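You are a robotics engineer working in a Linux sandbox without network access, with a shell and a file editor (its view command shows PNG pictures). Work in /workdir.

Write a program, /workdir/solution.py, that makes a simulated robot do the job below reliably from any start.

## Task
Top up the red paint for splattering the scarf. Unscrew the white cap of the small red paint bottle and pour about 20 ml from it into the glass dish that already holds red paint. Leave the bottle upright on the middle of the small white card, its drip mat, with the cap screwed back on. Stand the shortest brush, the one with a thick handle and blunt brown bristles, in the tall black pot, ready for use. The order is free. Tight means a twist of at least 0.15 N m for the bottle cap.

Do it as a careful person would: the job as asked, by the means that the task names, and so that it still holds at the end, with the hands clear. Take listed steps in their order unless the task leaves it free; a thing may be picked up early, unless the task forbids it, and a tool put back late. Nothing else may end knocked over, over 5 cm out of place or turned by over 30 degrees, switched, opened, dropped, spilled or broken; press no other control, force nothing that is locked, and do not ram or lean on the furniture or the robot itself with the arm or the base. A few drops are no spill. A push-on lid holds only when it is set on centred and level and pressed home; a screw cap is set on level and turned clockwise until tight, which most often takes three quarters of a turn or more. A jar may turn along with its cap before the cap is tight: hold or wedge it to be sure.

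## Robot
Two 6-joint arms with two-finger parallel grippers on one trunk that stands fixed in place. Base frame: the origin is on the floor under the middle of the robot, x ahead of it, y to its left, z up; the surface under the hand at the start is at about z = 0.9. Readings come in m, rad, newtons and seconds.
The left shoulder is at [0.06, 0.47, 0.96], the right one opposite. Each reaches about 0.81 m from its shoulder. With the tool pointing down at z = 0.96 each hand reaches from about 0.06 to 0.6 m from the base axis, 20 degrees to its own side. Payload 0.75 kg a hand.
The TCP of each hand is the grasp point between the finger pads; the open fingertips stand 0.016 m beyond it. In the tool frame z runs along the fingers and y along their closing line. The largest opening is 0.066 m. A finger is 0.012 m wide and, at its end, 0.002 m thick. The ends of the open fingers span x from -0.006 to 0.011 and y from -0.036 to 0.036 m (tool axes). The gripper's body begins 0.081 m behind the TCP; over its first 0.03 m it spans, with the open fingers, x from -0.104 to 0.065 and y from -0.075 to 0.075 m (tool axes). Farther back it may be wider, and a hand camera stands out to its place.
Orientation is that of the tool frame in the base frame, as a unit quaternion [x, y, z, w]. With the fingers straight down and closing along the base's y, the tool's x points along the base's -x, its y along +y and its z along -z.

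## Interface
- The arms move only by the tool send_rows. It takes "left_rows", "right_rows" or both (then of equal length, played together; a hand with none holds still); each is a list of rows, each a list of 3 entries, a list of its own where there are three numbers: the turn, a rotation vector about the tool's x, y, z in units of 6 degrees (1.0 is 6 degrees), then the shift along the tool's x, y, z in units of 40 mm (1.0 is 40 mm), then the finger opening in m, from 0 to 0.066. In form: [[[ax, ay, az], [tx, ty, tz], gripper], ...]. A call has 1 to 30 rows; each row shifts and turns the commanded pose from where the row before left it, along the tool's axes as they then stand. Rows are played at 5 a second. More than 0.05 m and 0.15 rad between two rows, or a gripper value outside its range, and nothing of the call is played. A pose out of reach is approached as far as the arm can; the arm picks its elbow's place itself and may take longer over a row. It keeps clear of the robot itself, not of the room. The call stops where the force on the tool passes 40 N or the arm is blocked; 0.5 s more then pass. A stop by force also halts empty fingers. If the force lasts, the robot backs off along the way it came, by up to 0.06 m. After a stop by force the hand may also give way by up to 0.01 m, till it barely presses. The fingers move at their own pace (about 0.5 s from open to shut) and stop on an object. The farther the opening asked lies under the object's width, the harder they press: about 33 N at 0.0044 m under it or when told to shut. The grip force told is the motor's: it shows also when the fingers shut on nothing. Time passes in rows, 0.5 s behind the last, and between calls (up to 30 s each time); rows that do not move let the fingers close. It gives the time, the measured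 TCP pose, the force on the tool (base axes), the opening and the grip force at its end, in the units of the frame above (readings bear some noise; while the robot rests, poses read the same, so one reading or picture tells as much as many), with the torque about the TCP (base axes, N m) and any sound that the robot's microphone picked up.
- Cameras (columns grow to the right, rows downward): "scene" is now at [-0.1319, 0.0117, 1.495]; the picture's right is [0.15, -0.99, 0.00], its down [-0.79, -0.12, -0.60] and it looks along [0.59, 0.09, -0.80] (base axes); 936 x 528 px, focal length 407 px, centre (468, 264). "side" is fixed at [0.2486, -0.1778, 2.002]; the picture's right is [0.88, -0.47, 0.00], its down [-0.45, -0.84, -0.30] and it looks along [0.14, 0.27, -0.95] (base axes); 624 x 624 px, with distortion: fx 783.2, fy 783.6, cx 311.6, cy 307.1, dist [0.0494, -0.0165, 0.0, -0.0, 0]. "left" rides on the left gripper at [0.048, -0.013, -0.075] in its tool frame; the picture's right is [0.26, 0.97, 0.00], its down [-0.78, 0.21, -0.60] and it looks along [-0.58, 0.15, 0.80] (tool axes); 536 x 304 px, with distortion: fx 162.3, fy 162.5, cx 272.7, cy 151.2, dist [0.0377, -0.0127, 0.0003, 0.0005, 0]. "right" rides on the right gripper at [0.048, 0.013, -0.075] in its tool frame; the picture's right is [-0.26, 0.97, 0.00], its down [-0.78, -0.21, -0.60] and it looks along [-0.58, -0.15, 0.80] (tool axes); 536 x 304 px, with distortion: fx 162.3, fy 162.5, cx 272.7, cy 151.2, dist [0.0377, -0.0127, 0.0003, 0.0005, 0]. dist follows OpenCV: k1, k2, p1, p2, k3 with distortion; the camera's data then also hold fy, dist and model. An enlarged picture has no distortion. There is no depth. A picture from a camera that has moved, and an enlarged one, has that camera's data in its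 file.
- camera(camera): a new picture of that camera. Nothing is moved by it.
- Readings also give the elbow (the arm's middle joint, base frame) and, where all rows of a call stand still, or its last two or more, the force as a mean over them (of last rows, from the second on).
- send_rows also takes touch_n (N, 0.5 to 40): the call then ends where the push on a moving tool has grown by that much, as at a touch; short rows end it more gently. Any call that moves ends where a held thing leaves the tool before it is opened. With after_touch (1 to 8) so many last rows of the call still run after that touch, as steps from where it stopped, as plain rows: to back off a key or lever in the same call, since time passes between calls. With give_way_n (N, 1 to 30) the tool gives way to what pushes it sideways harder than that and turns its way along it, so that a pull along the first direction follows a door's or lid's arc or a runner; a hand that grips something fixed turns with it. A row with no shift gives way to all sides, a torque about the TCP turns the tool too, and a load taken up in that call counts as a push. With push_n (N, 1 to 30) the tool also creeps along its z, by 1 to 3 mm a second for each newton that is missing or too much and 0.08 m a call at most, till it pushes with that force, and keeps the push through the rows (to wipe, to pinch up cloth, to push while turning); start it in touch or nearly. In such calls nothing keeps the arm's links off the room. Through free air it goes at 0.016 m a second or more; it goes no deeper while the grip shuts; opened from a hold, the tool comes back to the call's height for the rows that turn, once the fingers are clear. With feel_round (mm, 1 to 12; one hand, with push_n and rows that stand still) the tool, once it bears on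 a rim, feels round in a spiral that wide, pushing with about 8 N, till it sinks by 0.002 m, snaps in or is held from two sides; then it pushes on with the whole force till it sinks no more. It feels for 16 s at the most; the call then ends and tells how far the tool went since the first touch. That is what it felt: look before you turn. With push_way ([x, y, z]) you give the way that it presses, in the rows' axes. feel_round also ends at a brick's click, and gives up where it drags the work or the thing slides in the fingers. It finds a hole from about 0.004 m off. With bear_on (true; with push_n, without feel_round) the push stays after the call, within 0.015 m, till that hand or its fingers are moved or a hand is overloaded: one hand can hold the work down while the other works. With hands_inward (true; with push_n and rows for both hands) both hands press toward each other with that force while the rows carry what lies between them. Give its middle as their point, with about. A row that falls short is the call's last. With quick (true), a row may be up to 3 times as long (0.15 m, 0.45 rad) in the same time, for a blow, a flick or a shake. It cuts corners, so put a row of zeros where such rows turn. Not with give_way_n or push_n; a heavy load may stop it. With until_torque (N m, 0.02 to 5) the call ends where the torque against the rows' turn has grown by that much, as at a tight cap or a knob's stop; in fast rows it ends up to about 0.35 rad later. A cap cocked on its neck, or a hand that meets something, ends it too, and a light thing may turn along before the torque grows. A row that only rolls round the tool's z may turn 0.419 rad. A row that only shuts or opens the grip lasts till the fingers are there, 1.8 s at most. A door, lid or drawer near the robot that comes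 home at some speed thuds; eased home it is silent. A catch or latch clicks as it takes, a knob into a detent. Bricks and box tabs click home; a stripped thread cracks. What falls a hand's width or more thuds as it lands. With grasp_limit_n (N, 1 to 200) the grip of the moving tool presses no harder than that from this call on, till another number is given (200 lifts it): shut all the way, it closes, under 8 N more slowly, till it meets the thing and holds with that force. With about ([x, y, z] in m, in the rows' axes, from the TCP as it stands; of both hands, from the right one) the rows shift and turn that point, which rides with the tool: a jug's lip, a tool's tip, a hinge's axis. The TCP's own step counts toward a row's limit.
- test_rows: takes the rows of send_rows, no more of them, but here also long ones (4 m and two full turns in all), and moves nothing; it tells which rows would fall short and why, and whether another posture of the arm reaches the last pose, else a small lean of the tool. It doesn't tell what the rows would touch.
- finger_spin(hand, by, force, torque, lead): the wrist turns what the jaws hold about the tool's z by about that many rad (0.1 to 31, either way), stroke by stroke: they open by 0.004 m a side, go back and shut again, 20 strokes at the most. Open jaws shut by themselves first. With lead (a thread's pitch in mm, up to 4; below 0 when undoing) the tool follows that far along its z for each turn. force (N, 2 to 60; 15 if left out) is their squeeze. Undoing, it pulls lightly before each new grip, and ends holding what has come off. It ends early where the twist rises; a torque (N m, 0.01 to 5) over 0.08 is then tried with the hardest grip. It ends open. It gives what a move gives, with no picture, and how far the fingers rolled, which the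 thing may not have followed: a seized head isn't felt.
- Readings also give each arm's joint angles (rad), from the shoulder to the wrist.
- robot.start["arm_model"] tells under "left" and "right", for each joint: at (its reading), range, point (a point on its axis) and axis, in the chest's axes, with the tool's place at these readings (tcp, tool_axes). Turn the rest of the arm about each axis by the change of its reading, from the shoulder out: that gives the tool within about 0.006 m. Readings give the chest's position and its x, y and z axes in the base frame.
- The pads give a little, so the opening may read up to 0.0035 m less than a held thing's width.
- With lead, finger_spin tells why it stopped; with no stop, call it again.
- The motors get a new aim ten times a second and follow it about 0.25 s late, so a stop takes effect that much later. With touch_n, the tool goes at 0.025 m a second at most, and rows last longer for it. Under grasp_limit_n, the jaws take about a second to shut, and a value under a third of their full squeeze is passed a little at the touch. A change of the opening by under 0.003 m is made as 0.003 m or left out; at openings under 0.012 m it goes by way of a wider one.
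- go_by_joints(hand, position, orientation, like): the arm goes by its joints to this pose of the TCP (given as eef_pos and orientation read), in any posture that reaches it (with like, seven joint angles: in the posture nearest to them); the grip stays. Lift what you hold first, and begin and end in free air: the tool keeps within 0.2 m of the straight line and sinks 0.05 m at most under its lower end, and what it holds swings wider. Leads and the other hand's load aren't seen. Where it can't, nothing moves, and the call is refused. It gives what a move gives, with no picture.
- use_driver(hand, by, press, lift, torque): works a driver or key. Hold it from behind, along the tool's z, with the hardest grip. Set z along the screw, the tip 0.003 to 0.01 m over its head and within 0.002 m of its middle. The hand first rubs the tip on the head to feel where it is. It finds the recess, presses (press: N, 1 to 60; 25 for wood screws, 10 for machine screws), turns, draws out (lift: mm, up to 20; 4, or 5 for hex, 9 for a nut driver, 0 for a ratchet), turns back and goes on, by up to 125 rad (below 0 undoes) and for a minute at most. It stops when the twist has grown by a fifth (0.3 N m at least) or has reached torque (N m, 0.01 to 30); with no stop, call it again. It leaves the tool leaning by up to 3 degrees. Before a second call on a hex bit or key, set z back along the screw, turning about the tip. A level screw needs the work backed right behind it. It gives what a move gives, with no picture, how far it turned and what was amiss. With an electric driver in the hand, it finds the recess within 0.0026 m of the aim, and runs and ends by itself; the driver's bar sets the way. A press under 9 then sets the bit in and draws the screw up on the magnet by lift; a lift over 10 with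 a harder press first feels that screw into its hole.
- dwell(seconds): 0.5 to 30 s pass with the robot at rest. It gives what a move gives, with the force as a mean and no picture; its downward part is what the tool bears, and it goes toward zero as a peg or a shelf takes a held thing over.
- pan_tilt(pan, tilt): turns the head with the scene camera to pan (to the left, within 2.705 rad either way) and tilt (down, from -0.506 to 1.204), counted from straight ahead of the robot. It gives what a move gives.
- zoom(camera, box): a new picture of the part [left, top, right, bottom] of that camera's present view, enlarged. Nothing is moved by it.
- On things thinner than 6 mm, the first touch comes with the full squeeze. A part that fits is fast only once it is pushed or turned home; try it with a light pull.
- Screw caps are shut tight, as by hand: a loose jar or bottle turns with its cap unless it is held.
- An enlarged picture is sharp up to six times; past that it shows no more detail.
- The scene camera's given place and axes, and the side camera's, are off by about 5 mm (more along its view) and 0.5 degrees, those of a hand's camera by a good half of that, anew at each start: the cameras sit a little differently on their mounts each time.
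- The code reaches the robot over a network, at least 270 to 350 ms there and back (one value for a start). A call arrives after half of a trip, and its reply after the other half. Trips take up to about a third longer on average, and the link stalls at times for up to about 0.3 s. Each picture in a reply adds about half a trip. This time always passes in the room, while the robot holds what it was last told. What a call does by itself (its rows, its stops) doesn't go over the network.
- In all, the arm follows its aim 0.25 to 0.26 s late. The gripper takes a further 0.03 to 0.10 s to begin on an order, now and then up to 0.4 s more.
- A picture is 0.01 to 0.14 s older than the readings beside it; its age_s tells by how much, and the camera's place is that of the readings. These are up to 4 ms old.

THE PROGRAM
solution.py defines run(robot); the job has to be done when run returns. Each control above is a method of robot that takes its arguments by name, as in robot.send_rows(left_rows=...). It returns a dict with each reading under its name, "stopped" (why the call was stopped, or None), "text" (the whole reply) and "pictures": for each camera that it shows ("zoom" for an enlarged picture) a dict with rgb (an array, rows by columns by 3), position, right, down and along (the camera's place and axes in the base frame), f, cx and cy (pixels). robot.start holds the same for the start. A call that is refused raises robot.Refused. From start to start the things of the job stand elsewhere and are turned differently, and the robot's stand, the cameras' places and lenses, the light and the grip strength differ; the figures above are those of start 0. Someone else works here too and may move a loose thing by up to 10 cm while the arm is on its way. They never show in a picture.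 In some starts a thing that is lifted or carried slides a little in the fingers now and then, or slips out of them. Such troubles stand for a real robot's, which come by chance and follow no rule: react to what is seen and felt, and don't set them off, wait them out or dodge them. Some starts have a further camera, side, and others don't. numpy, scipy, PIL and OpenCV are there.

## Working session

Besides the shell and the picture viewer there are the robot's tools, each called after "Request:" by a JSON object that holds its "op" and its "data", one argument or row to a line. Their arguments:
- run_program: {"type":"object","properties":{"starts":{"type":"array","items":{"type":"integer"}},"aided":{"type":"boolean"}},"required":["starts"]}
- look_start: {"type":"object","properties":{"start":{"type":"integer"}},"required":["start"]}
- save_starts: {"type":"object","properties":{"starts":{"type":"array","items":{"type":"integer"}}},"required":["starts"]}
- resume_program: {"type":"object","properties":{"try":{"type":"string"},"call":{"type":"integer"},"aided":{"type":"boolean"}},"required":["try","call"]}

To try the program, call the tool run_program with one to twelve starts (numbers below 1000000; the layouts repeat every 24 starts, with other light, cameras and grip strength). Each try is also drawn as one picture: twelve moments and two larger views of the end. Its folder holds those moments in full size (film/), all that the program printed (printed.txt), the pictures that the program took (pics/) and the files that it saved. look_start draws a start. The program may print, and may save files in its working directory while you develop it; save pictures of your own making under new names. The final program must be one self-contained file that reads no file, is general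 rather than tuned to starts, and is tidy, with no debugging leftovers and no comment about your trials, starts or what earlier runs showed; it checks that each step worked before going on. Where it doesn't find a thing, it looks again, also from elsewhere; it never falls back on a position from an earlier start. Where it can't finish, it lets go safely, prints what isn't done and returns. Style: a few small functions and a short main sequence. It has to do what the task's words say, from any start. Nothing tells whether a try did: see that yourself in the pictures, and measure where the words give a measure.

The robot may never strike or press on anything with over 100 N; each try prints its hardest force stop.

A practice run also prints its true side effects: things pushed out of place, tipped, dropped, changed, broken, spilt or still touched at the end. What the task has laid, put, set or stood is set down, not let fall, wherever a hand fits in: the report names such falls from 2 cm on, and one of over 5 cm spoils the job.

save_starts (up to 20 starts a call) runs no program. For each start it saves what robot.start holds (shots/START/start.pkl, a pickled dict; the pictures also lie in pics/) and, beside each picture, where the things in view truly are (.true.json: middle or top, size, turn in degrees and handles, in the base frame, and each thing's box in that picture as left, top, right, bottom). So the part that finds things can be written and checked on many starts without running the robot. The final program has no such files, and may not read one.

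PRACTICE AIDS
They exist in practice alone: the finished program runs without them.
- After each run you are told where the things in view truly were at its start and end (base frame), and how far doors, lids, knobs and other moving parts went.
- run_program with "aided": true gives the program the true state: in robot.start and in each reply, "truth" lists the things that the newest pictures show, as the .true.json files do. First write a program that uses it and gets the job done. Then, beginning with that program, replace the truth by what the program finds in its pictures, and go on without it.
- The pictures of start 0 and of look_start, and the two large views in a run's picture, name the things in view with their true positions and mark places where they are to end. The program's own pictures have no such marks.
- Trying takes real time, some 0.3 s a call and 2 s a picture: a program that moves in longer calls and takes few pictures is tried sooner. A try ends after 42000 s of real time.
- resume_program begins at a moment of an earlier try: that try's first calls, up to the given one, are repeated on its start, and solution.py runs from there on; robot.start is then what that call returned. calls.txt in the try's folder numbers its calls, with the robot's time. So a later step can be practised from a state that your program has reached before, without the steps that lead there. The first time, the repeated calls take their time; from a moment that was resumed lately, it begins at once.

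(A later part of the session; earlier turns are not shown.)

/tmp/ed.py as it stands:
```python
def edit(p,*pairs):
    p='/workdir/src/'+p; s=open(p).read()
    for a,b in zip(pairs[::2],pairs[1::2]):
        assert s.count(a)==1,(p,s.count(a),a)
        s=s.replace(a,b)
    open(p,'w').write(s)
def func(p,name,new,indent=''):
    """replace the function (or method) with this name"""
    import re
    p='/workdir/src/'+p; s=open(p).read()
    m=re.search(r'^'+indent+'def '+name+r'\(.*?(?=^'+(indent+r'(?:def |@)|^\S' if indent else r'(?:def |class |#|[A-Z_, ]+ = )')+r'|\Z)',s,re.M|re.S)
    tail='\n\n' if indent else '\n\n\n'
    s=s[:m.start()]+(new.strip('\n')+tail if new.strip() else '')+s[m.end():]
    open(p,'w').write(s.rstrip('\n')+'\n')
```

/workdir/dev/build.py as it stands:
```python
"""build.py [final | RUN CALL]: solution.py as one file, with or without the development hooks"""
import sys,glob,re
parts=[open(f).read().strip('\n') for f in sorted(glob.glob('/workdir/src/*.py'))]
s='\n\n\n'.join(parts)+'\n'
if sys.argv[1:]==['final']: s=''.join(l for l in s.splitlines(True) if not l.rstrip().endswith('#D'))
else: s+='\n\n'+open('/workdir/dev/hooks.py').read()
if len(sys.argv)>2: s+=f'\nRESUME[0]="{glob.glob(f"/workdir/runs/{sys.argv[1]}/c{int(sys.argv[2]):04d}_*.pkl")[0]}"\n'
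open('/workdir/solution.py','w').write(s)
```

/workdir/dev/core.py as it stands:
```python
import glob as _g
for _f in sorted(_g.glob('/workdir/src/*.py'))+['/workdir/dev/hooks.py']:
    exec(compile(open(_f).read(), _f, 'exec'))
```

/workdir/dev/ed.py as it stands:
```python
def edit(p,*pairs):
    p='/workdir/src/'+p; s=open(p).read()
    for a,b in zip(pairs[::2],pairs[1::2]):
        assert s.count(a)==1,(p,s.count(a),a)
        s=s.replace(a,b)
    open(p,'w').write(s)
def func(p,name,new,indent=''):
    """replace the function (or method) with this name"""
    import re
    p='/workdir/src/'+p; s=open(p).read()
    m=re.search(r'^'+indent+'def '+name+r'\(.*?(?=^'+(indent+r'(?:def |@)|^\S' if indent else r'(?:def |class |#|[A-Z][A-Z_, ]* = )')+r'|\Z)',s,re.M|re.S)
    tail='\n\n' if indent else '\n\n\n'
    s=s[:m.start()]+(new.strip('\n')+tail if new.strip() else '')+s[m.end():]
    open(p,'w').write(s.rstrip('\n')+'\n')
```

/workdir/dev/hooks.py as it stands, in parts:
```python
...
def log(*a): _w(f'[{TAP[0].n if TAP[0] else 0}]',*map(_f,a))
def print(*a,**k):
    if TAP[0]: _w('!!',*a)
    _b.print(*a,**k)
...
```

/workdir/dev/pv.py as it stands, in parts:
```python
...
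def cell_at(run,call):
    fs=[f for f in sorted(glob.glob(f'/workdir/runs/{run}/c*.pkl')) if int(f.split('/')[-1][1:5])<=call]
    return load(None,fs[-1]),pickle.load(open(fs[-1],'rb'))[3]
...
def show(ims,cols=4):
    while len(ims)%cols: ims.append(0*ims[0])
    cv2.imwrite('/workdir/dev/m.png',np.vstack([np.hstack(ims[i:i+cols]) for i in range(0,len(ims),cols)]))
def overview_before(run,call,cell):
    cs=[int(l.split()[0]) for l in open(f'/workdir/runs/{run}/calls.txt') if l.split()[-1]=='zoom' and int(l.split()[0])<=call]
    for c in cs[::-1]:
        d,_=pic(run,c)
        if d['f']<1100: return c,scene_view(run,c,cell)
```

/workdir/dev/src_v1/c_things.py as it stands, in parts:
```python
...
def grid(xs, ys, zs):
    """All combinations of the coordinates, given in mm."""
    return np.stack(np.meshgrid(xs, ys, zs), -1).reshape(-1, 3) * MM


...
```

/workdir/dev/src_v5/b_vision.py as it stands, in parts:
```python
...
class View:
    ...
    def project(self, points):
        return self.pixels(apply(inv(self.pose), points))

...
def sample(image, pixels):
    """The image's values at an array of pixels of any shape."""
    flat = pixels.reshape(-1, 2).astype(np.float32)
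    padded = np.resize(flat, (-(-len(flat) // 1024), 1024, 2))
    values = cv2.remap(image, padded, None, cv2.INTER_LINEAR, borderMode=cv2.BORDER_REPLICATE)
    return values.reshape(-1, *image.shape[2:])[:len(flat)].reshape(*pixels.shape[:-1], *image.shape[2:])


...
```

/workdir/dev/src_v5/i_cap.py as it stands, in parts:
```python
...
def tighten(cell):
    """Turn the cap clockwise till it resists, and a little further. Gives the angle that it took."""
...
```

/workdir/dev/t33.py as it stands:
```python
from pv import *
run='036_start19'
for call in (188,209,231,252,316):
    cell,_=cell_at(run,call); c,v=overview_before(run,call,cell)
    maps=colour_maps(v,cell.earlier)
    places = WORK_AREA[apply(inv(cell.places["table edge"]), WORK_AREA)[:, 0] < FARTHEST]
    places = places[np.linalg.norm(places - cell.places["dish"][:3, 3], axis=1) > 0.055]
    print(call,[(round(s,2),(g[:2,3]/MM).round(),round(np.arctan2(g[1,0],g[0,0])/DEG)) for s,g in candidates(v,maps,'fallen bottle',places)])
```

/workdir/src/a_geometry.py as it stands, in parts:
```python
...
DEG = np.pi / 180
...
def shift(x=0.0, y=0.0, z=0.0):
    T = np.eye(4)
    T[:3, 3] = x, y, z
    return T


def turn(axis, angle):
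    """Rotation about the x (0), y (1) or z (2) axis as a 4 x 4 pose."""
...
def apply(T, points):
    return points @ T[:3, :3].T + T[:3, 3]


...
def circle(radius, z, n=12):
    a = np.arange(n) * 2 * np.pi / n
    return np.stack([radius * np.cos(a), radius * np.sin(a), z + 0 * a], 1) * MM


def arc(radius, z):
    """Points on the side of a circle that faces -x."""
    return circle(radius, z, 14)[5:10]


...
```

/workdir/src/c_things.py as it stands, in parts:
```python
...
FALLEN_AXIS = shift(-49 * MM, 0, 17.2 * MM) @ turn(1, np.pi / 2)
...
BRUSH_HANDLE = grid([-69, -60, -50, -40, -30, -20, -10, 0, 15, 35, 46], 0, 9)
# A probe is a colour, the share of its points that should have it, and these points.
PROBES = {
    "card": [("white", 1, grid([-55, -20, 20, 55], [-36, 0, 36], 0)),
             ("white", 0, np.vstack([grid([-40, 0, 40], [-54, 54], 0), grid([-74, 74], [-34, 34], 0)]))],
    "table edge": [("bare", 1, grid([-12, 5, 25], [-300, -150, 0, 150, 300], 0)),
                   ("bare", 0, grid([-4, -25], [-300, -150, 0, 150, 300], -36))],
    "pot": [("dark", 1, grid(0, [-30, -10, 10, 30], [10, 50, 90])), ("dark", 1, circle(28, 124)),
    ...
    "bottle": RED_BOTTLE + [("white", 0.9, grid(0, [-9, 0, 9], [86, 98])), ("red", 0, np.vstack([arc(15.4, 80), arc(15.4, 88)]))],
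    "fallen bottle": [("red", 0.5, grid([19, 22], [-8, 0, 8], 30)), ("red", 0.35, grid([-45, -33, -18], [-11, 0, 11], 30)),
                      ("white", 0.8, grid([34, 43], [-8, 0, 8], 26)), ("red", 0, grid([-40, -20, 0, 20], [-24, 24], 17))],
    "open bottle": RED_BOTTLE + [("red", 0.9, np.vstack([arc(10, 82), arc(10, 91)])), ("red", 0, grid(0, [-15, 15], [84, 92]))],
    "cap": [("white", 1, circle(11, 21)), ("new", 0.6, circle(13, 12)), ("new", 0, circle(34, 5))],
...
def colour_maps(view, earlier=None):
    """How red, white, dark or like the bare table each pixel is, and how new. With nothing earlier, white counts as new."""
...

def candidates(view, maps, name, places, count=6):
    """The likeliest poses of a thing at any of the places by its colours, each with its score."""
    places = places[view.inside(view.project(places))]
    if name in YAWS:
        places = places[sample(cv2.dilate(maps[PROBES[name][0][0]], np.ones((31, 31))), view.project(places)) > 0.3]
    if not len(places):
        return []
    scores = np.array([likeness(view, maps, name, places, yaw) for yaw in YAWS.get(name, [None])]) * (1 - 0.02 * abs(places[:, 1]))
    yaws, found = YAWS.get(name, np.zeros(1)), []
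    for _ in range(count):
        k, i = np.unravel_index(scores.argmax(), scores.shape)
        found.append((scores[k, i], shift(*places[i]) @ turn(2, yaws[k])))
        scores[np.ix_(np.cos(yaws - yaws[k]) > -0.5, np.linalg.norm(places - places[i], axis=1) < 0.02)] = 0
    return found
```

```bash
cd /workdir/dev; python - <<'E'
from ed import *
edit('c_things.py','''    "fallen bottle": [("red", 0.5, grid([19, 22], [-8, 0, 8], 30)), ("red", 0.35, grid([-45, -33, -18], [-11, 0, 11], 30)),
                      ("white", 0.8, grid([34, 43], [-8, 0, 8], 26)), ("red", 0, grid([-40, -20, 0, 20], [-24, 24], 17))],
''','''    "fallen bottle": [("red", 0.4, upper_side(16.9, 67.5)), ("red", 0.6, upper_side(16.9, 3)), ("white", 0.8, upper_side(15.4, 85, 94)),
                      ("red", 0, upper_side(15.4, 85, 94)), ("red", 0, grid([-40, -20, 0, 20], [-24, 24], 17))],
''','''# A probe is a colour''','''

def upper_side(radius, *heights):
    """Points round the fallen bottle's axis that face upwards."""
    return apply(FALLEN_AXIS, np.vstack([arc(radius, z) for z in heights]))


# A probe is a colour''')
E
python t33.py
```

```text
188 [(0.66, array([ 536., -110.]), -28), (0.15, array([ 544., -130.]), -12), (0.07, array([ 524., -126.]), -28), (0.07, array([ 556., -110.]), -36), (0.03, array([508., -94.]), 172), (0.01, array([ 572., -122.]), -44)]
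209 [(0.67, array([ 536., -110.]), -28), (0.17, array([ 544., -130.]), -12), (0.08, array([ 524., -126.]), -28), (0.07, array([ 556., -110.]), -36), (0.03, array([508., -94.]), 172), (0.01, array([ 572., -122.]), -44)]
231 [(0.66, array([ 536., -110.]), -28), (0.17, array([ 544., -130.]), -12), (0.08, array([ 524., -126.]), -28), (0.08, array([ 556., -110.]), -36), (0.03, array([508., -94.]), 172), (0.01, array([ 572., -122.]), -36)]
252 [(0.66, array([ 536., -110.]), -28), (0.15, array([ 544., -130.]), -12), (0.08, array([ 524., -126.]), -28), (0.07, array([ 556., -110.]), -36), (0.03, array([508., -94.]), 172), (0.01, array([ 572., -122.]), -36)]
316 [(0.9, array([ 348., -150.]), 4), (0.5, array([ 328., -146.]), -4), (0.07, array([ 332., -166.]), -4), (0.05, array([ 344., -130.]), 4), (0.0, array([ 352., -170.]), 4), (0.0, array([ 332., -190.]), -180)]
```

```bash
cd /workdir/dev; cat > t34.py <<'E'
from pv import *
run='036_start19'; call=188
cell,_=cell_at(run,call); c,v=overview_before(run,call,cell)
maps=colour_maps(v,cell.earlier)
ims=[]
for P in (shift(.560,-.125,.9)@turn(2,-30*DEG),shift(.536,-.110,.9)@turn(2,-28*DEG)):
    c=v.project(P[:3,3]).astype(int)
    for k in ('rgb','red','white'):
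        im=v.rgb[...,::-1] if k=='rgb' else np.dstack([maps[k]*255]*3).astype(np.uint8)
        im=cv2.resize(im[c[1]-60:c[1]+40,c[0]-50:c[0]+50],None,fx=4,fy=4,interpolation=cv2.INTER_NEAREST).copy()
        for col,sh,pts in PROBES['fallen bottle']:
            px=v.project(apply(P,pts))
            if k=='rgb': print(col,sh,sample(maps[col],px).mean())
            for p in px: cv2.circle(im,tuple(((p-c+[50,60]+.5)*4).astype(int)),2,(0,255,0) if sh else (255,0,0),-1)
        ims.append(im)
show(ims,3)
E
python t34.py
```

```text
red 0.4 0.0070035956
red 0.6 0.9982355
white 0.8 0.87214375
red 0 0.0
red 0 0.0
red 0.4 0.42351097
red 0.6 0.42819628
white 0.8 0.7818534
red 0 0.0
red 0 0.0
```

View /workdir/dev/m.png

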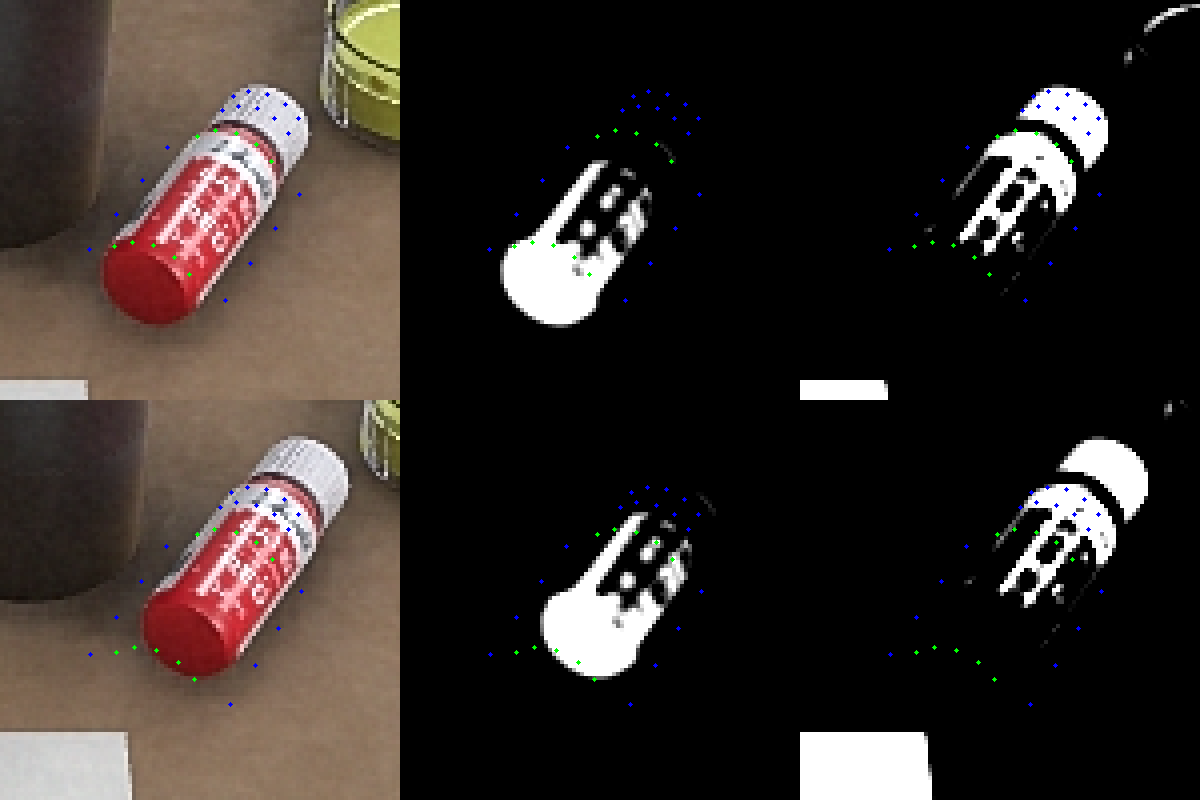

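```bash
cd /workdir/dev; python - <<'E'
from ed import *
edit('c_things.py','''[("red", 0.4, upper_side(16.9, 67.5)), ("red", 0.6, upper_side(16.9, 3)), ("white", 0.8, upper_side(15.4, 85, 94)),
                      ("red", 0, upper_side(15.4, 85, 94)), ("red", 0, grid([-40, -20, 0, 20], [-24, 24], 17))],''',
'''[("red", 0.8, upper_side(16.9, 3)), ("white", 0.8, upper_side(15.4, 85, 94)), ("red", 0, upper_side(15.4, 85, 94)),
                      ("bare", 0, upper_side(10, 20, 35, 50, 65)), ("red", 0, grid([-40, -20, 0, 20], [-24, 24], 17))],''')
E
python t33.py; cd ..; python dev/build.py
```

```text
188 [(0.87, array([548., 190.]), 52), (0.78, array([556., 170.]), 36), (0.73, array([528., 194.]), 68), (0.72, array([ 556., -126.]), -36), (0.54, array([ 540., -114.]), -36), (0.52, array([492., -82.]), 140)]
209 [(0.87, array([548., 190.]), 52), (0.79, array([556., 170.]), 36), (0.74, array([ 556., -126.]), -36), (0.73, array([528., 194.]), 68), (0.55, array([ 540., -114.]), -36), (0.52, array([492., -82.]), 140)]
231 [(0.87, array([548., 190.]), 52), (0.78, array([556., 170.]), 36), (0.74, array([ 556., -126.]), -36), (0.73, array([528., 194.]), 68), (0.56, array([ 540., -114.]), -36), (0.51, array([492., -82.]), 140)]
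252 [(0.86, array([548., 190.]), 52), (0.78, array([556., 170.]), 36), (0.74, array([ 556., -126.]), -36), (0.73, array([528., 194.]), 68), (0.55, array([ 540., -114.]), -36), (0.52, array([492., -82.]), 140)]
316 [(0.89, array([ 344., -146.]), -4), (0.86, array([548., 190.]), 52), (0.78, array([556., 170.]), 36), (0.73, array([528., 194.]), 68), (0.41, array([564., 150.]), 20), (0.27, array([ 324., -146.]), -4)]
```

```bash
cd /workdir; sed -i 's/places, count=6)/places, count=8)/' src/c_things.py; python dev/build.py
```

```text
(no output)
```

Request:
{"op": "run_program", "data": {
  "starts": [24,25,26,27,28,29],
  "aided": true
}}

```text
start 24: the program ran to its end; ended at 1014 s after 558 calls; force stops 0; side effects: none; picture: runs/037_start24/film.png
truly, at the start (base frame, m): paint bottle middle [0.501, 0.1, 0.948], turned -90.0 degrees; red paint dish middle [0.494, 0.255, 0.918], turned 154.0 degrees; blank gift card middle [0.425, 0.11, 0.9], turned 0.0 degrees; stencil brush middle [0.272, 0.103, 0.907], turned 101.0 degrees; brush pot middle [0.448, -0.097, 0.962], turned -63.0 degrees; bottle cap middle [0.502, 0.1, 0.988], turned -90.0 degrees
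truly, at the end (base frame, m): paint bottle middle [0.425, 0.109, 0.948], turned -79.0 degrees; red paint dish middle [0.494, 0.255, 0.918], turned 154.0 degrees; blank gift card middle [0.425, 0.11, 0.9], turned 0.0 degrees; stencil brush middle [0.452, -0.083, 0.98], turned 74.0 degrees; brush pot middle [0.448, -0.097, 0.962], turned -63.0 degrees
The job is done.

start 25: the program ran to its end; ended at 942 s after 552 calls; force stops 0; side effects: none; picture: runs/037_start25/film.png
truly, at the start (base frame, m): paint bottle middle [0.501, -0.1, 0.948], turned -90.0 degrees; red paint dish middle [0.369, 0.02, 0.918], turned -17.0 degrees; blank gift card middle [0.425, -0.09, 0.9], turned 0.0 degrees; stencil brush middle [0.336, -0.234, 0.907], turned -80.0 degrees; brush pot middle [0.443, -0.308, 0.962], turned 169.0 degrees; bottle cap middle [0.502, -0.1, 0.988], turned -90.0 degrees
truly, at the end (base frame, m): paint bottle middle [0.425, -0.09, 0.948], turned -99.0 degrees; red paint dish middle [0.369, 0.02, 0.918], turned -17.0 degrees; blank gift card middle [0.425, -0.09, 0.9], turned 0.0 degrees; stencil brush middle [0.454, -0.313, 0.979], turned -16.0 degrees; brush pot middle [0.443, -0.308, 0.962], turned 169.0 degrees
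The job is done.

start 26: the program ran to its end; ended at 1455 s after 934 calls; force stops 0; side effects: none; picture: runs/037_start26/film.png
truly, at the start (base frame, m): paint bottle middle [0.501, 0.0, 0.948], turned -90.0 degrees; red paint dish middle [0.442, 0.129, 0.918], turned -6.0 degrees; blank gift card middle [0.425, 0.01, 0.9], turned 0.0 degrees; stencil brush middle [0.307, 0.02, 0.907], turned -57.0 degrees; brush pot middle [0.452, -0.152, 0.962], turned -10.0 degrees
truly, at the end (base frame, m): paint bottle middle [0.423, 0.012, 0.948], turned -114.0 degrees; red paint dish middle [0.442, 0.129, 0.918], turned -6.0 degrees; blank gift card middle [0.425, 0.01, 0.9], turned 0.0 degrees; stencil brush middle [0.377, -0.163, 0.98], turned 4.0 degrees; brush pot middle [0.363, -0.163, 0.962], turned -11.0 degrees
prepare: the calibration does not agree with the pictures
close_bottle: the cap does not go onto the neck
The job is done.

start 27: the program ran to its end; ended at 1057 s after 639 calls; force stops 0; side effects: none; picture: runs/037_start27/film.png
truly, at the start (base frame, m): paint bottle middle [0.501, 0.1, 0.948], turned -90.0 degrees; red paint dish middle [0.508, 0.249, 0.918], turned 75.0 degrees; blank gift card middle [0.425, 0.11, 0.9], turned 0.0 degrees; stencil brush middle [0.385, -0.101, 0.907], turned 84.0 degrees; brush pot middle [0.485, -0.062, 0.962], turned 82.0 degrees; bottle cap middle [0.502, 0.1, 0.988], turned -90.0 degrees
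truly, at the end (base frame, m): paint bottle middle [0.424, 0.109, 0.948], turned -145.0 degrees; red paint dish middle [0.508, 0.249, 0.918], turned 75.0 degrees; blank gift card middle [0.425, 0.11, 0.9], turned 0.0 degrees; stencil brush middle [0.498, -0.062, 0.979], turned 9.0 degrees; brush pot middle [0.485, -0.062, 0.962], turned 82.0 degrees
The job is done.

start 28: the program ran to its end; ended at 1523 s after 1000 calls; force stops 0; side effects: none; picture: runs/037_start28/film.png
truly, at the start (base frame, m): paint bottle middle [0.501, 0.1, 0.948], turned -90.0 degrees; red paint dish middle [0.571, 0.157, 0.918], turned -167.0 degrees; blank gift card middle [0.425, 0.11, 0.9], turned 0.0 degrees; stencil brush middle [0.327, -0.108, 0.907], turned 80.0 degrees; brush pot middle [0.478, -0.041, 0.962], turned -53.0 degrees; bottle cap middle [0.502, 0.1, 0.988], turned -90.0 degrees
truly, at the end (base frame, m): paint bottle middle [0.423, 0.111, 0.948], turned -100.0 degrees; red paint dish middle [0.571, 0.157, 0.918], turned -167.0 degrees; blank gift card middle [0.425, 0.11, 0.9], turned 0.0 degrees; stencil brush middle [0.488, -0.033, 0.979], turned 18.0 degrees; brush pot middle [0.478, -0.041, 0.962], turned -53.0 degrees
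close_bottle: the cap does not go onto the neck
The job is done.

start 29: the program ran to its end; ended at 952 s after 529 calls; force stops 0; side effects: none; picture: runs/037_start29/film.png
truly, at the start (base frame, m): paint bottle middle [0.501, -0.1, 0.948], turned -90.0 degrees; red paint dish middle [0.455, 0.106, 0.918], turned -177.0 degrees; blank gift card middle [0.425, -0.09, 0.9], turned 0.0 degrees; stencil brush middle [0.286, -0.13, 0.907], turned -91.0 degrees; brush pot middle [0.606, -0.131, 0.962], turned 43.0 degrees; bottle cap middle [0.502, -0.1, 0.988], turned -90.0 degrees
truly, at the end (base frame, m): paint bottle middle [0.423, -0.091, 0.948], turned -89.0 degrees; red paint dish middle [0.455, 0.106, 0.918], turned -177.0 degrees; blank gift card middle [0.425, -0.09, 0.9], turned 0.0 degrees; stencil brush middle [0.6, -0.132, 0.977], turned -163.0 degrees; brush pot middle [0.606, -0.131, 0.962], turned 43.0 degrees
The job is done.
```

```bash
cd /workdir; cat > dev/sum.sh <<'E'
#!/bin/bash
# short summary of runs
for d in /workdir/runs/$1_start*; do echo "##### $d"; grep -E "^!!|calibrated|poured|tighten.*True|on card|STOPPED|SOUND|in pot|lying plans|regripped|^== " $d/log.txt | grep -v "torque grew" | cut -c1-140 | sed 's/== c0*\([0-9]*\)_\([a-z_]*\).*/<\2@\1>/' | tr '\n' ';' | sed 's/poured/p/g'; echo; done
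E
chmod +x dev/sum.sh; dev/sum.sh 037
```

```text
##### /workdir/runs/037_start24
<prepare@>;[85] calibrated 0.8463 [0.1323 0.04638 0.3043 0.2471];<stand_brush@85>;[88] in pot [ 4.4  8.2 16.1 17.6 18.1 18.7];[95] lying plans brush 0.01506 0.02601;[205] in pot [  9.   15.9  24.3  39.5  94.4 121.3];<open_bottle@205>;<pour@312>;[326] p 0;[335] p 0.06549;[344] p 0.06758;[353] p 9.186;[362] p 17.33;[371] p 20.57;<close_bottle@371>;[400] regripped 0.0293;[477] tighten 4.744 0.5696 True;<free_hands@485>;<place_bottle@494>;[504] on card 306.7;[558] on card 1.074;!! The job is done.;
##### /workdir/runs/037_start25
<prepare@>;[85] calibrated 0.903 [0.06894 0.00613 0.8117 0.05559];<stand_brush@85>;[88] in pot [ 3.8  6.1 12.7 14.9 15.6 16.1];[97] lying plans brush 0 0.02611;[204] in pot [  9.8  17.9  53.2  69.2  96.  110.1];<open_bottle@204>;<pour@313>;[328] p 0;[337] p -0.03481;[346] p -0.001959;[355] p 3.94;[364] p 13.91;[373] p 19.17;<close_bottle@373>;[400] regripped 0.0293;[470] tighten 4.737 0.568 True;<free_hands@478>;<place_bottle@486>;[495] on card 157.9;[552] on card 1.261;!! The job is done.;
##### /workdir/runs/037_start26
<prepare@>;[82] calibrated 0.8043 [0.02536 89.45 0.2545 0.06088];!! prepare: the calibration does not agree with the pictures;<prepare@84>;[160] calibrated 0.8525 [0.007824 0.1036 0.0363 0.04586];<stand_brush@160>;[163] in pot [ 8.1 13.4 19.2 20.3 20.7 21.5];[171] lying plans brush 0.02506 0;[223] in pot [  9.5  16.7  35.3  71.4  88.9 100.6];<open_bottle@223>;<pour@338>;[351] p 0;[360] p 0.003402;[369] p 0.03536;[378] p 5.128;[387] p 15.16;[396] p 19;<close_bottle@396>;[427] regripped 0.0288;!! close_bottle: the cap does not go onto the neck;<close_bottle@777>;[793] regripped 0.0288;[861] tighten 4.714 0.5302 True;<free_hands@869>;<place_bottle@877>;[883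] on card 154.6;[934] on card 2.57;!! The job is done.;
##### /workdir/runs/037_start27
<prepare@>;[78] calibrated 0.8565 [0.05369 0.1353 0.1929 0.2404];<stand_brush@78>;[81] in pot [ 4.9  9.6 18.  19.5 20.6 21.2];[89] lying plans brush 0.004519 0.02573;[191] in pot [ 11.9  23.9  64.2  86.4 111.  128.7];<open_bottle@191>;<pour@305>;[319] p 0;[328] p 1.459e-05;[337] p 0.01792;[346] p 8.746;[355] p 17.67;[364] p 20.03;<close_bottle@364>;[392] regripped 0.0298;[552] tighten 4.976 0.2052 True;[564] tighten 5.151 0.3066 True;<free_hands@572>;<place_bottle@580>;[587] on card 213.1;[639] on card 0.2955;!! The job is done.;
##### /workdir/runs/037_start28
<prepare@>;[79] calibrated 0.8204 [0.07624 0.1026 2.223 0.4346];<stand_brush@79>;[82] in pot [ 4.1  9.5 17.8 19.4 20.3 20.9];[90] lying plans brush 0.01731 0.02627;[196] in pot [  8.1  19.2  48.7  77.3  96.5 115.3];<open_bottle@196>;<pour@307>;[321] p 0;[330] p 0.07709;[339] p 0.08551;[348] p 8.812;[357] p 17.03;[366] p 26.9;<close_bottle@366>;[394] regripped 0.0293;!! close_bottle: the cap does not go onto the neck;<close_bottle@675>;[688] regripped 0.0296;[919] tighten 4.787 0.6449 True;<free_hands@927>;<place_bottle@935>;[941] on card 236.1;[1000] on card 2.343;!! The job is done.;
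##### /workdir/runs/037_start29
<prepare@>;[87] calibrated 0.8867 [0.1117 0.1139 0.09532 0.075];<stand_brush@87>;[90] in pot [ 4.1  8.1 14.1 15.3 15.9 16.3];[100] lying plans brush 0.02225 0;[149] in pot [ 9.2 19.6 34.6 59.3 78.3 85.1];<open_bottle@149>;<pour@273>;[286] p 0;[295] p -0.06273;[304] p -0.03663;[313] p 4.282;[322] p 14.1;[331] p 18.69;<close_bottle@331>;[357] regripped 0.0285;[448] tighten 10.17 0.4259 True;<free_hands@456>;<place_bottle@464>;[474] on card 158.7;[529] on card 1.976;!! The job is done.;
```

```bash
cd /workdir; for s in 26 28; do echo "#### $s"; sed -n '/close_bottle call/,/free_hands/p' runs/037_start$s/log.txt | grep -E "sink|pair|!!|==|held|tighten" | cut -c1-190; done
```

```text
#### 26
== c0396_close_bottle call 396 t 810.0
[417] sink left 11.12 [-0.34  -0.486  0.017] n=13 (0.5 0.3 15.0) (0.8 -0.4 13.1) (0.9 -0.4 10.2) (1.0 -0.1 7.6) (0.7 -0.4 5.7) (0.6 -0.2 5.6) (0.5 -0.3 5.6)
[430] held cap [-0.8 -0.4 -0.3 -0.3 -8.  -0.1] 0.8723 [true [ 1.7 -3.7  4.6] 1]
[452] sink right 1.816 [ 0.041  0.13  -0.001] n=9 (0.3 0.2 5.9) (0.6 -0.1 4.7) (0.5 -0.6 3.4) (0.2 -0.5 2.6) (0.4 -0.3 1.7) (-0.7 0.7 0.3) (0.2 -0.2 -0.1)
[457] pair [0.7228 0.7877] [-0.4  1.1 36.1] [0.007 0.015 1.   ] [-0.016 -0.002  1.   ] 0.9032
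[471] sink right 6.82 [-0.096 -0.281 -0.057] n=12 (0.4 -0.7 4.8) (-0.1 1.0 3.0) (-0.2 -0.1 1.4) (-0.2 -0.1 1.7) (0.3 0.3 0.6) (0.3 0.3 0.1) (-0.5 -0.4 -1.7)
[476] pair [0.6134 0.8836] [-1.  -1.3 25.3] [0.003 0.01  1.   ] [ 0.003 -0.003  1.   ] 0.9028
[488] sink right 7.977 [ 0.064 -0.22  -0.034] n=10 (0.3 -0.5 8.1) (0.2 -0.7 8.3) (0.1 -0.7 8.4) (0.1 -0.5 8.6) (0.0 0.1 8.7) (0.1 1.0 8.4) (0.0 0.9 8.3)
[493] pair [0.5474 0.8732] [-1.4 -1.9 21.2] [-0.008  0.004  1.   ] [ 0.009 -0.012  1.   ] 0.902
[498] held cap [-1.6 -0.3 -0.9  0.9 -2.8 -0.1] 0.9186 [true [ 1.4 -2.7  6.2] 1]
[515] sink right 0.07194 [ 0.037  0.397 -0.051] n=10 (0.0 0.9 8.5) (-0.1 0.6 4.6) (-0.0 0.4 3.0) (-0.2 0.1 1.4) (0.2 -0.6 0.6) (0.2 -0.4 0.3) (0.1 -0.4 -2.4)
[520] pair [0.596 0.8699] [ 0.7  0.1 31.6] [0.008 0.017 1.   ] [-0.014 -0.004  1.   ] 0.9014
[531] sink right 10.86 [ 0.754  0.966 -0.004] n=9 (-0.8 -1.1 5.8) (-0.7 -1.0 6.2) (1.3 0.2 6.0) (0.9 0.2 6.0) (-1.2 -1.4 6.2) (-1.2 -1.2 6.4) (0.2 1.3 6.0)
[536] pair [0.6294 0.8601] [-0.2  0.3 38. ] [-0.001  0.006  1.   ] [-0.    -0.028  1.   ] 0.9006
[541] held cap [-2.  -0.5 -1.7  0.9 -2.1 -0.2] 0.9425 [true [ 2.5 -3.3  5.5] 1]
[558] sink right 0 [-0.518 -0.847 -0.014] n=11 (0.3 -0.5 11.4) (0.8 0.3 10.6) (0.9 0.7 10.1) (0.7 0.5 6.6) (-0.1 0.1 2.1) (-0.1 0.3 0.7) (-0.1 1.0 -7.5)
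[563] pair [0.6244 0.8231] [ 2.6  1.3 23.5] [-0.001  0.006  1.   ] [0.001 0.029 1.   ] 0.9033
[564] sink right 0 [-1.2 -1.4  0. ] n=0 
[569] pair [0.6482 0.8552] [ 1.8  0.5 21.7] [-0.003  0.005  1.   ] [0.006 0.029 1.   ] 0.9028
[575] sink right 0 [-0.052 -0.669 -0.211] n=5 (1.2 0.0 6.9) (0.5 -0.4 6.3) (-0.6 -0.3 5.0) (-0.3 0.3 0.9) (-0.0 0.0 -2.6)
[580] pair [0.6277 0.8429] [-0.3 -0.8  9.5] [-0.022  0.001  1.   ] [ 0.011 -0.001  1.   ] 0.9012
[595] sink right 13.86 [-0.299 -0.071  0.085] n=13 (-0.1 -0.1 0.4) (-0.4 -0.3 0.4) (-0.5 -0.5 0.5) (-0.5 -0.5 0.5) (-0.5 -0.5 0.5) (-0.1 -0.2 0.4) (-0.1 -0.3 0.4)
[600] pair [0.595 0.7931] [-1.1  0.1  9. ] [0.012 0.008 1.   ] [-0.02  -0.007  1.   ] 0.9013
[605] held cap [-2.3  0.3 -1.   0.6 16.3  0. ] 0.9333 [true [ 2.4 -2.5  5.7] 1]
[618] sink right 0 [-0.792 -0.851  0.264] n=6 (0.1 0.3 19.2) (0.2 0.4 14.8) (-0.1 0.3 8.9) (-0.1 0.7 7.7) (0.7 0.3 0.3) (0.8 -0.1 -2.1)
[623] pair [0.6732 0.8523] [ 4.1  0.2 28.4] [-0.005  0.02   1.   ] [0.006 0.038 0.999] 0.9043
[625] sink right 0 [-0.9 -2.1 -0.1] n=1 (0.6 -0.1 -2.9)
[630] pair [0.599 0.8456] [-0.6 -0.6 22.7] [0.003 0.008 1.   ] [0.025 0.027 0.999] 0.9042
[641] sink right 7.953 [ 0.099  0.042 -0.112] n=9 (-0.3 -0.2 6.2) (0.0 0.0 6.0) (0.0 0.3 5.6) (-0.1 0.1 5.6) (-0.2 0.0 5.4) (-0.2 -0.1 5.2) (-0.2 -0.4 4.9)
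[646] pair [0.602 0.8433] [ 0.  -2.5 18.7] [-0.014  0.012  1.   ] [ 0.    -0.006  1.   ] 0.9031
[651] held cap [-2.  -0.5 -0.8  1.2 -2.6 -0.2] 0.9451 [true [ 1.7 -2.6  5.6] 1]
[667] sink right 0.6013 [ 0.022 -0.326  0.132] n=9 (0.2 0.1 11.5) (0.5 0.4 9.7) (0.3 0.5 8.6) (0.4 -0.4 2.6) (-0.0 -0.1 2.6) (0.1 0.1 0.4) (-0.1 0.4 -0.7)
[672] pair [0.6667 0.8649] [ 1.   0.4 32.2] [0.    0.017 1.   ] [0.002 0.014 1.   ] 0.904
[678] sink right 0.4889 [-0.119  0.184 -0.067] n=5 (0.1 0.3 3.3) (-1.0 0.6 2.3) (-0.6 -0.2 0.9) (-0.6 -0.3 1.0) (0.6 0.9 -1.4)
[683] pair [0.6465 0.869] [ 0.7  0.8 23.9] [-0.01   0.004  1.   ] [-0.006 -0.011  1.   ] 0.9039
[694] sink right 8.398 [0.023 0.446 0.095] n=9 (-1.0 -0.9 8.8) (0.5 -0.2 6.2) (0.4 -0.3 6.3) (0.5 -0.1 6.3) (-0.5 0.2 6.4) (-0.5 0.2 6.6) (-0.5 0.2 6.7)
[699] pair [0.5765 0.8503] [-0.3 -0.6 24.3] [-0.011  0.013  1.   ] [-0.006 -0.004  1.   ] 0.9038
[704] held cap [-1.9 -0.  -0.3  0.2 12.2 -0. ] 0.9432 [true [ 1.5 -2.9  6. ] 0]
[718] sink right 1.183 [-0.137 -0.298 -0.046] n=7 (0.5 0.9 10.8) (0.4 1.0 7.0) (0.0 0.2 3.0) (0.6 0.9 2.7) (0.3 -0.2 0.4) (0.4 -0.2 0.4) (0.1 -0.1 -1.0)
[723] pair [0.635 0.8435] [ 1.6 -0.1 31.9] [-0.004  0.017  1.   ] [0.012 0.017 1.   ] 0.9046
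[725] sink right 0 [-0.3 -1.2  0.1] n=1 (0.4 -0.8 -0.5)
[730] pair [0.6119 0.8276] [-0.7 -0.8 25.8] [0.002 0.007 1.   ] [0.015 0.022 1.   ] 0.9034
[747] sink right 7.609 [-0.109  0.159  0.028] n=15 (0.3 -0.3 4.5) (0.2 -0.2 4.7) (-0.7 0.5 3.3) (-0.8 0.8 2.7) (-0.6 -0.6 0.7) (-0.3 -0.3 0.9) (0.3 0.6 0.8)
[752] pair [0.6413 0.7778] [-0.2 -0.9 15.4] [-0.026  0.01   1.   ] [-0.004 -0.01   1.   ] 0.9008
[768] sink right 13.9 [ 0.243  0.496 -0.099] n=14 (0.4 0.4 11.4) (-0.4 -1.1 11.4) (-0.4 -1.0 11.4) (-0.3 -0.9 11.0) (-0.3 -0.5 9.0) (-0.0 0.1 8.2) (0.1 0.9 8.3)
[773] pair [0.6296 0.8082] [ 2.   1.7 21.5] [-0.006  0.     1.   ] [-0.001 -0.03   1.   ] 0.8986
!! close_bottle: the cap does not go onto the neck
== c0777_close_bottle call 777 t 1207.2
[796] held cap [-1.3 -0.3 -0.3 -0.6 -2.7 -0. ] 0.9681 [true [ 1.7 -4.1  5. ] 1]
[814] sink right 0 [ 0.087  0.004 -0.006] n=8 (0.4 -0.1 9.3) (0.4 -0.0 8.2) (0.7 0.3 5.5) (0.3 -0.4 4.1) (-0.1 -0.2 4.2) (-0.0 0.5 2.0) (0.4 1.0 -0.4)
[819] pair [0.6796 0.8649] [ 0.9  1.5 33.4] [-0.01  0.01  1.  ] [-0.001  0.009  1.   ] 0.9001
[824] sink right 1.07 [-0.254 -0.176 -0.016] n=4 (0.3 0.3 2.8) (-1.0 0.4 1.6) (-0.5 0.4 0.3) (-0.4 0.6 -0.1)
[829] pair [0.625 0.8699] [-1.1  0.7 26.3] [ 0.    -0.002  1.   ] [-0.007  0.012  1.   ] 0.8987
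[840] sink right 0.694 [-0.012  0.031  0.016] n=10 (-0.3 -0.1 6.9) (-0.3 -0.1 6.5) (0.0 -0.4 4.6) (-0.5 0.1 4.5) (-0.3 -0.2 1.1) (-0.1 0.1 1.1) (-0.3 -0.0 -0.8)
[845] pair [0.5722 0.8483] [ 0.2 -0.9  9.8] [-0.012  0.01   1.   ] [ 0. -0.  1.] 0.899
[853] sink right 4.485 [ 0.486  0.388 -0.076] n=6 (0.4 -1.2 3.5) (0.1 -0.8 0.5) (0.1 -0.9 0.4) (0.1 -0.8 0.1) (0.1 -0.8 0.1) (1.0 -0.3 -0.2)
[858] pair [0.5632 0.8176] [ 0.1 -0.2  2.3] [0.006 0.002 1.   ] [-0.026 -0.023  0.999] 0.8988
[859] tighten 2.998 0.07375 False
[861] tighten 4.714 0.5302 True
[866] pair [0.6467 0.8462] [ 0.637  0.557 -0.322] [0.024 0.012 1.   ] [0.019 0.01  1.   ] 0.8997
== c0869_free_hands call 869 t 1337.9
#### 28
== c0366_close_bottle call 366 t 736.0
[386] sink left 11.37 [ 0.498 -0.725  0.012] n=12 (-0.1 2.4 8.9) (-0.4 0.5 6.4) (-0.4 0.4 4.3) (-0.5 -0.0 3.9) (-0.3 -0.5 3.8) (-0.3 -1.0 3.7) (-0.4 -0.9 3.8)
[397] held cap [ 1.2 -0.5 -0.5  1.5 -6.1 -0. ] 0.9231 [true [-0.3 -1.1  7.7] 0]
[412] sink right 0 [-0.327 -0.657 -0.283] n=8 (0.0 1.1 13.6) (-0.5 -0.4 9.6) (-0.3 -0.0 9.2) (1.1 0.2 6.9) (0.9 0.3 2.2) (0.2 0.4 0.2) (-0.7 1.0 -3.7)
[417] pair [0.717 0.8786] [-1.8 -2.  25.7] [-0.018  0.012  1.   ] [-0.     0.014  1.   ] 0.9036
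[418] sink right 0 [-0.731 -0.658  0.001] n=0 
[423] pair [0.673 0.8561] [-3.1 -2.8 21.4] [-0.012  0.008  1.   ] [0.004 0.013 1.   ] 0.9041
[432] sink right 7.343 [0.3   0.232 0.052] n=7 (-2.7 -1.7 5.5) (-1.5 -0.9 4.9) (-0.7 -0.5 4.4) (-0.4 -0.2 4.3) (0.4 0.2 4.4) (0.7 0.3 4.3) (0.2 -0.1 4.3)
[437] pair [0.6415 0.8592] [-0.9 -1.2 18.9] [-0.002  0.011  1.   ] [-0.004 -0.017  1.   ] 0.9028
[442] held cap [ 1.3 -0.9 -4.8 -1.1  6.4 -0. ] 0.7473 [true [-0.9 -3.5  7.6] 2]
[457] sink right 0 [ 0.049 -0.586  0.319] n=8 (0.5 0.1 10.1) (0.3 -0.1 7.5) (0.4 0.3 4.9) (0.3 0.2 3.3) (-0.1 -0.3 0.8) (-0.1 0.5 0.9) (-0.1 0.4 -2.1)
[462] pair [0.7116 0.844] [-1.9 -1.7 25.3] [-0.01   0.013  1.   ] [0.012 0.017 1.   ] 0.9045
[463] sink right 0 [-0.8 -1.  -0. ] n=0 
[468] pair [0.6553 0.8621] [-2.7 -2.7 22.5] [0.002 0.011 1.   ] [0.009 0.019 1.   ] 0.9048
[477] sink right 7.157 [ 0.244  0.529 -0.096] n=7 (-2.3 -2.0 6.6) (-0.8 0.4 6.1) (-0.7 0.5 6.1) (-0.5 0.7 5.7) (1.2 -0.6 5.4) (1.2 -0.6 5.1) (0.1 -0.1 4.9)
[482] pair [0.6651 0.8451] [-0.2 -0.9 17.6] [0.005 0.01  1.   ] [-0.004 -0.009  1.   ] 0.904
[487] held cap [ 1.9 -0.7 -5.9 -0.2  7.  -0. ] 0.7283 [true [-1.7 -3.7  7.4] 2]
[502] sink right 0 [-0.163 -0.478  0.081] n=8 (0.4 1.1 9.0) (0.2 1.0 8.9) (-0.2 0.4 6.9) (0.2 -0.5 6.1) (-0.0 -0.4 4.7) (0.2 0.4 2.0) (-0.6 0.1 -0.7)
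[507] pair [0.7075 0.898] [-2.5 -2.3 26.6] [0.002 0.018 1.   ] [0.011 0.009 1.   ] 0.9058
[508] sink right 0 [-0.207 -0.841 -0.022] n=0 
[513] pair [0.6827 0.8944] [-2.8 -2.6 22.5] [-0.002  0.013  1.   ] [0.016 0.019 1.   ] 0.9056
[523] sink right 7.606 [0.35  0.195 0.153] n=8 (-1.1 -0.1 5.9) (0.7 -1.0 5.7) (0.7 -0.4 4.8) (0.4 -0.3 4.8) (0.2 -0.3 4.8) (-0.1 -0.2 4.9) (-0.2 -0.0 4.8)
[528] pair [0.6603 0.8516] [-0.7 -0.1 17.5] [-0.     0.011  1.   ] [-0.006 -0.01   1.   ] 0.9055
[533] held cap [ 0.1 -1.7 -2.9  1.8 -3.6 -0.2] 0.9222 [true [-1.1 -3.7  7.5] 2]
[549] sink right 0.5246 [ 0.095  0.08  -0.116] n=9 (0.3 0.6 8.6) (-0.0 0.1 7.7) (-0.2 -0.6 5.3) (-0.3 -0.6 5.2) (0.0 0.4 2.0) (-0.0 0.4 1.0) (-0.1 0.1 -0.1)
[554] pair [0.7557 0.8951] [-0.  -1.7 30.4] [0.004 0.004 1.   ] [ 0.    -0.007  1.   ] 0.907
[565] sink right 10.34 [0.307 0.925 0.19 ] n=9 (-0.7 0.2 0.6) (-0.7 -0.0 0.6) (-0.7 -0.1 0.6) (0.1 -0.9 0.6) (-0.3 -0.7 0.9) (-0.3 -0.6 0.9) (-0.2 -0.4 0.7)
[570] pair [0.6835 0.8467] [-0.2 -0.3 31.4] [0.005 0.017 1.   ] [-0.016 -0.013  1.   ] 0.9067
[575] held cap [  0.5  -1.8  -2.1   1.  -11.4  -0.1] 0.9222 [true [-1.1 -3.1  8.3] 1]
[593] sink right 0 [-0.436 -0.13  -0.268] n=11 (0.1 -0.2 8.9) (0.3 0.3 8.7) (0.1 -0.0 6.1) (-0.2 0.4 4.6) (-0.2 0.1 3.2) (-0.4 -0.1 0.7) (0.2 0.0 -1.6)
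[598] pair [0.7023 0.8621] [ 0.8 -2.1 29.7] [-0.003  0.008  1.   ] [-0.007  0.01   1.   ] 0.9071
[602] sink right 1.541 [-0.035  0.245  0.329] n=3 (-1.0 -0.5 0.9) (-0.5 -0.0 0.5) (-0.6 0.1 -0.2)
[607] pair [0.6479 0.8581] [-0.4 -0.2 24.8] [0.004 0.016 1.   ] [-0.007 -0.007  1.   ] 0.9066
[620] sink right 7.785 [ 0.193  0.31  -0.077] n=11 (-0.0 0.1 8.5) (0.1 0.2 8.2) (-0.4 -0.4 7.2) (-0.4 -0.4 6.8) (-0.2 -0.3 5.7) (-0.1 0.3 5.4) (-0.4 0.2 5.3)
[625] pair [0.6286 0.8255] [-0.2 -0.6 19.9] [0.005 0.017 1.   ] [-0.002 -0.002  1.   ] 0.9061
[630] held cap [ 2.  -0.7 -6.  -0.3  5.4 -0. ] 0.7474 [true [-1.2 -3.8  7.7] 2]
[645] sink right 0 [ 0.12 -0.24  0.  ] n=8 (0.4 0.2 12.0) (0.9 0.5 10.8) (-0.3 0.5 8.5) (-0.1 -0.5 4.8) (0.1 -0.4 4.4) (0.2 -0.6 4.4) (0.1 0.9 -1.0)
[650] pair [0.6967 0.8367] [-1.9 -1.1 26.3] [0.001 0.019 1.   ] [0.003 0.004 1.   ] 0.9072
[651] sink right 0 [-0.151 -0.498 -0.059] n=0 
[656] pair [0.6473 0.8207] [-3.2 -1.5 21.7] [0.004 0.014 1.   ] [0.012 0.002 1.   ] 0.9072
[666] sink right 7.064 [-0.03   0.853 -0.061] n=8 (-1.2 -0.3 5.1) (-1.1 -0.1 5.0) (-0.6 0.3 3.7) (-0.6 0.2 3.6) (-0.5 0.2 3.7) (-0.8 -0.6 3.9) (-0.5 -0.6 4.0)
[671] pair [0.7238 0.8633] [-0.1 -1.8 18.5] [0.009 0.018 1.   ] [-0.006 -0.006  1.   ] 0.9056
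!! close_bottle: the cap does not go onto the neck
== c0675_close_bottle call 675 t 1085.7
[691] held cap [ 0.3 -1.6 -1.9  1.4 -1.8 -0.2] 0.881 [true [-0.4 -1.5  7.2] 0]
[708] sink right 0 [-0.214 -0.681 -0.01 ] n=9 (0.1 -0.4 13.3) (1.2 -0.2 8.4) (0.9 0.3 4.8) (0.2 -0.1 2.2) (-0.1 0.0 2.2) (0.1 0.5 0.9) (-0.8 -0.0 -2.8)
[713] pair [0.7453 0.8467] [-3.6 -3.4 30. ] [-0.008  0.001  1.   ] [-0.003  0.014  1.   ] 0.8983
[715] sink right 0 [-0.51   0.113  0.058] n=1 (-2.8 -1.7 -3.4)
[720] pair [0.6232 0.8705] [-2.7 -1.3 22.1] [-0.014 -0.007  1.   ] [-0.008  0.008  1.   ] 0.8981
[728] sink right 7.552 [0.089 0.913 0.076] n=6 (-2.5 -0.8 6.8) (-1.4 -0.3 6.6) (-1.2 -0.2 6.6) (-1.0 -0.2 6.5) (0.7 -1.0 6.6) (0.4 -0.9 6.7)
[733] pair [0.6635 0.8489] [ 0.6 -1.6 21.1] [-0.003 -0.001  1.   ] [-0.016 -0.014  1.   ] 0.898
[738] held cap [ 0.2 -1.6 -2.9  0.6 -9.9 -0.1] 0.8621 [true [-1.4 -3.8  7.4] 1]
[765] sink right 8.236 [-0.233 -0.216 -0.002] n=20 (0.2 0.7 7.8) (-0.0 0.8 5.8) (1.0 0.0 5.3) (-0.2 -0.1 3.6) (-0.4 -0.1 3.3) (-0.5 -0.1 2.3) (-0.4 -0.4 -0.9)
[770] pair [0.6881 0.8643] [ 1.2 -2.1 32.8] [-0.01   0.002  1.   ] [-0.002  0.002  1.   ] 0.8983
[773] sink right 0 [ 0.587 -0.117 -0.174] n=2 (-0.4 -1.4 2.2) (-0.3 0.5 -0.3)
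[778] pair [0.662 0.8497] [-0.4  0.4 24.8] [-0.016  0.     1.   ] [ 0.007 -0.019  1.   ] 0.8975
[787] sink right 8.329 [ 0.202  0.599 -0.031] n=7 (0.5 -1.2 9.4) (-0.8 -0.4 9.2) (-0.6 0.1 9.1) (0.5 -0.2 9.1) (-0.9 0.1 9.0) (-1.0 0.1 9.0) (-0.7 -0.1 8.8)
[792] pair [0.6509 0.8377] [-0.5  0.3 21.8] [-0.009  0.001  1.   ] [-0.011 -0.002  1.   ] 0.898
[797] held cap [  0.8  -1.3  -3.9   0.7 -11.2  -0.1] 0.8182 [true [-1.3 -3.8  7. ] 2]
[812] sink right 0 [-0.373 -0.671 -0.017] n=8 (0.9 0.3 13.5) (0.1 0.6 11.7) (-0.5 0.2 8.1) (-0.7 -0.3 5.7) (-0.0 0.8 3.5) (-0.0 0.9 1.7) (-0.8 -0.9 -2.8)
[817] pair [0.6887 0.854] [-0.5 -2.6 27.2] [-0.006 -0.003  1.   ] [-0.004  0.007  1.   ] 0.8985
[818] sink right 0 [-0.699 -0.444  0.109] n=0 
[823] pair [0.6346 0.8571] [-1.  -4.5 22.5] [-0.004 -0.002  1.   ] [0.001 0.021 1.   ] 0.8987
[833] sink right 7.183 [ 0.168  0.671 -0.087] n=8 (-0.4 -1.2 6.1) (-0.5 -0.8 6.0) (-0.8 0.3 4.7) (-0.5 0.2 4.6) (0.3 -0.7 3.5) (0.3 -0.7 3.4) (0.2 -0.8 3.3)
[838] pair [0.6346 0.8699] [ 0.2 -0.  16.5] [-0.003 -0.001  1.   ] [-0.011 -0.015  1.   ] 0.898
[843] held cap [  0.9  -1.4  -2.8   1.3 -10.   -0.1] 0.8488 [true [-1.8 -3.5  7.6] 1]
[868] sink right 6.193 [0.064 0.213 0.116] n=18 (-0.1 0.2 7.1) (-0.1 0.1 5.9) (-0.3 0.2 4.8) (-0.8 -0.6 2.0) (-0.4 0.1 0.7) (-0.3 0.2 0.3) (-0.2 0.5 -1.0)
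[873] pair [0.6963 0.8696] [ 0.4 -1.6 29.5] [-0.004 -0.     1.   ] [-0.013 -0.008  1.   ] 0.8984
[876] sink right 0 [ 0.403  0.727 -0.038] n=2 (-0.4 -2.0 1.5) (-0.3 -0.7 -0.1)
[881] pair [0.662 0.8243] [-0.4 -0.6 24.3] [-0.01  0.    1.  ] [-0.008 -0.015  1.   ] 0.8978
[892] sink right 1.168 [-0.03   0.1    0.037] n=10 (-0.2 -0.9 7.7) (-0.5 -0.7 7.0) (-0.5 -0.2 6.1) (-0.5 -0.0 5.5) (0.6 -0.1 2.7) (0.0 0.1 2.8) (0.1 0.6 -0.6)
[897] pair [0.6635 0.8435] [ 0.4  0.8 10. ] [-0.     0.001  1.   ] [-0.004  0.002  1.   ] 0.8979
[911] sink right 13.54 [-0.176  0.281 -0.056] n=12 (-0.4 0.3 0.5) (-0.3 0.2 0.4) (-0.2 0.3 0.4) (-0.2 0.2 0.4) (-0.3 0.1 0.4) (-0.3 0.0 0.3) (-0.3 0.1 0.3)
[916] pair [0.57 0.8239] [0.2 0.7 2.7] [ 0.003 -0.005  1.   ] [-0.016 -0.005  1.   ] 0.8975
[917] tighten 2.984 0.05412 False
[919] tighten 4.787 0.6449 True
[924] pair [0.6 0.8131] [ 0.264  0.891 -0.237] [0.014 0.002 1.   ] [0.01  0.012 1.   ] 0.8984
== c0927_free_hands call 927 t 1389.7
```

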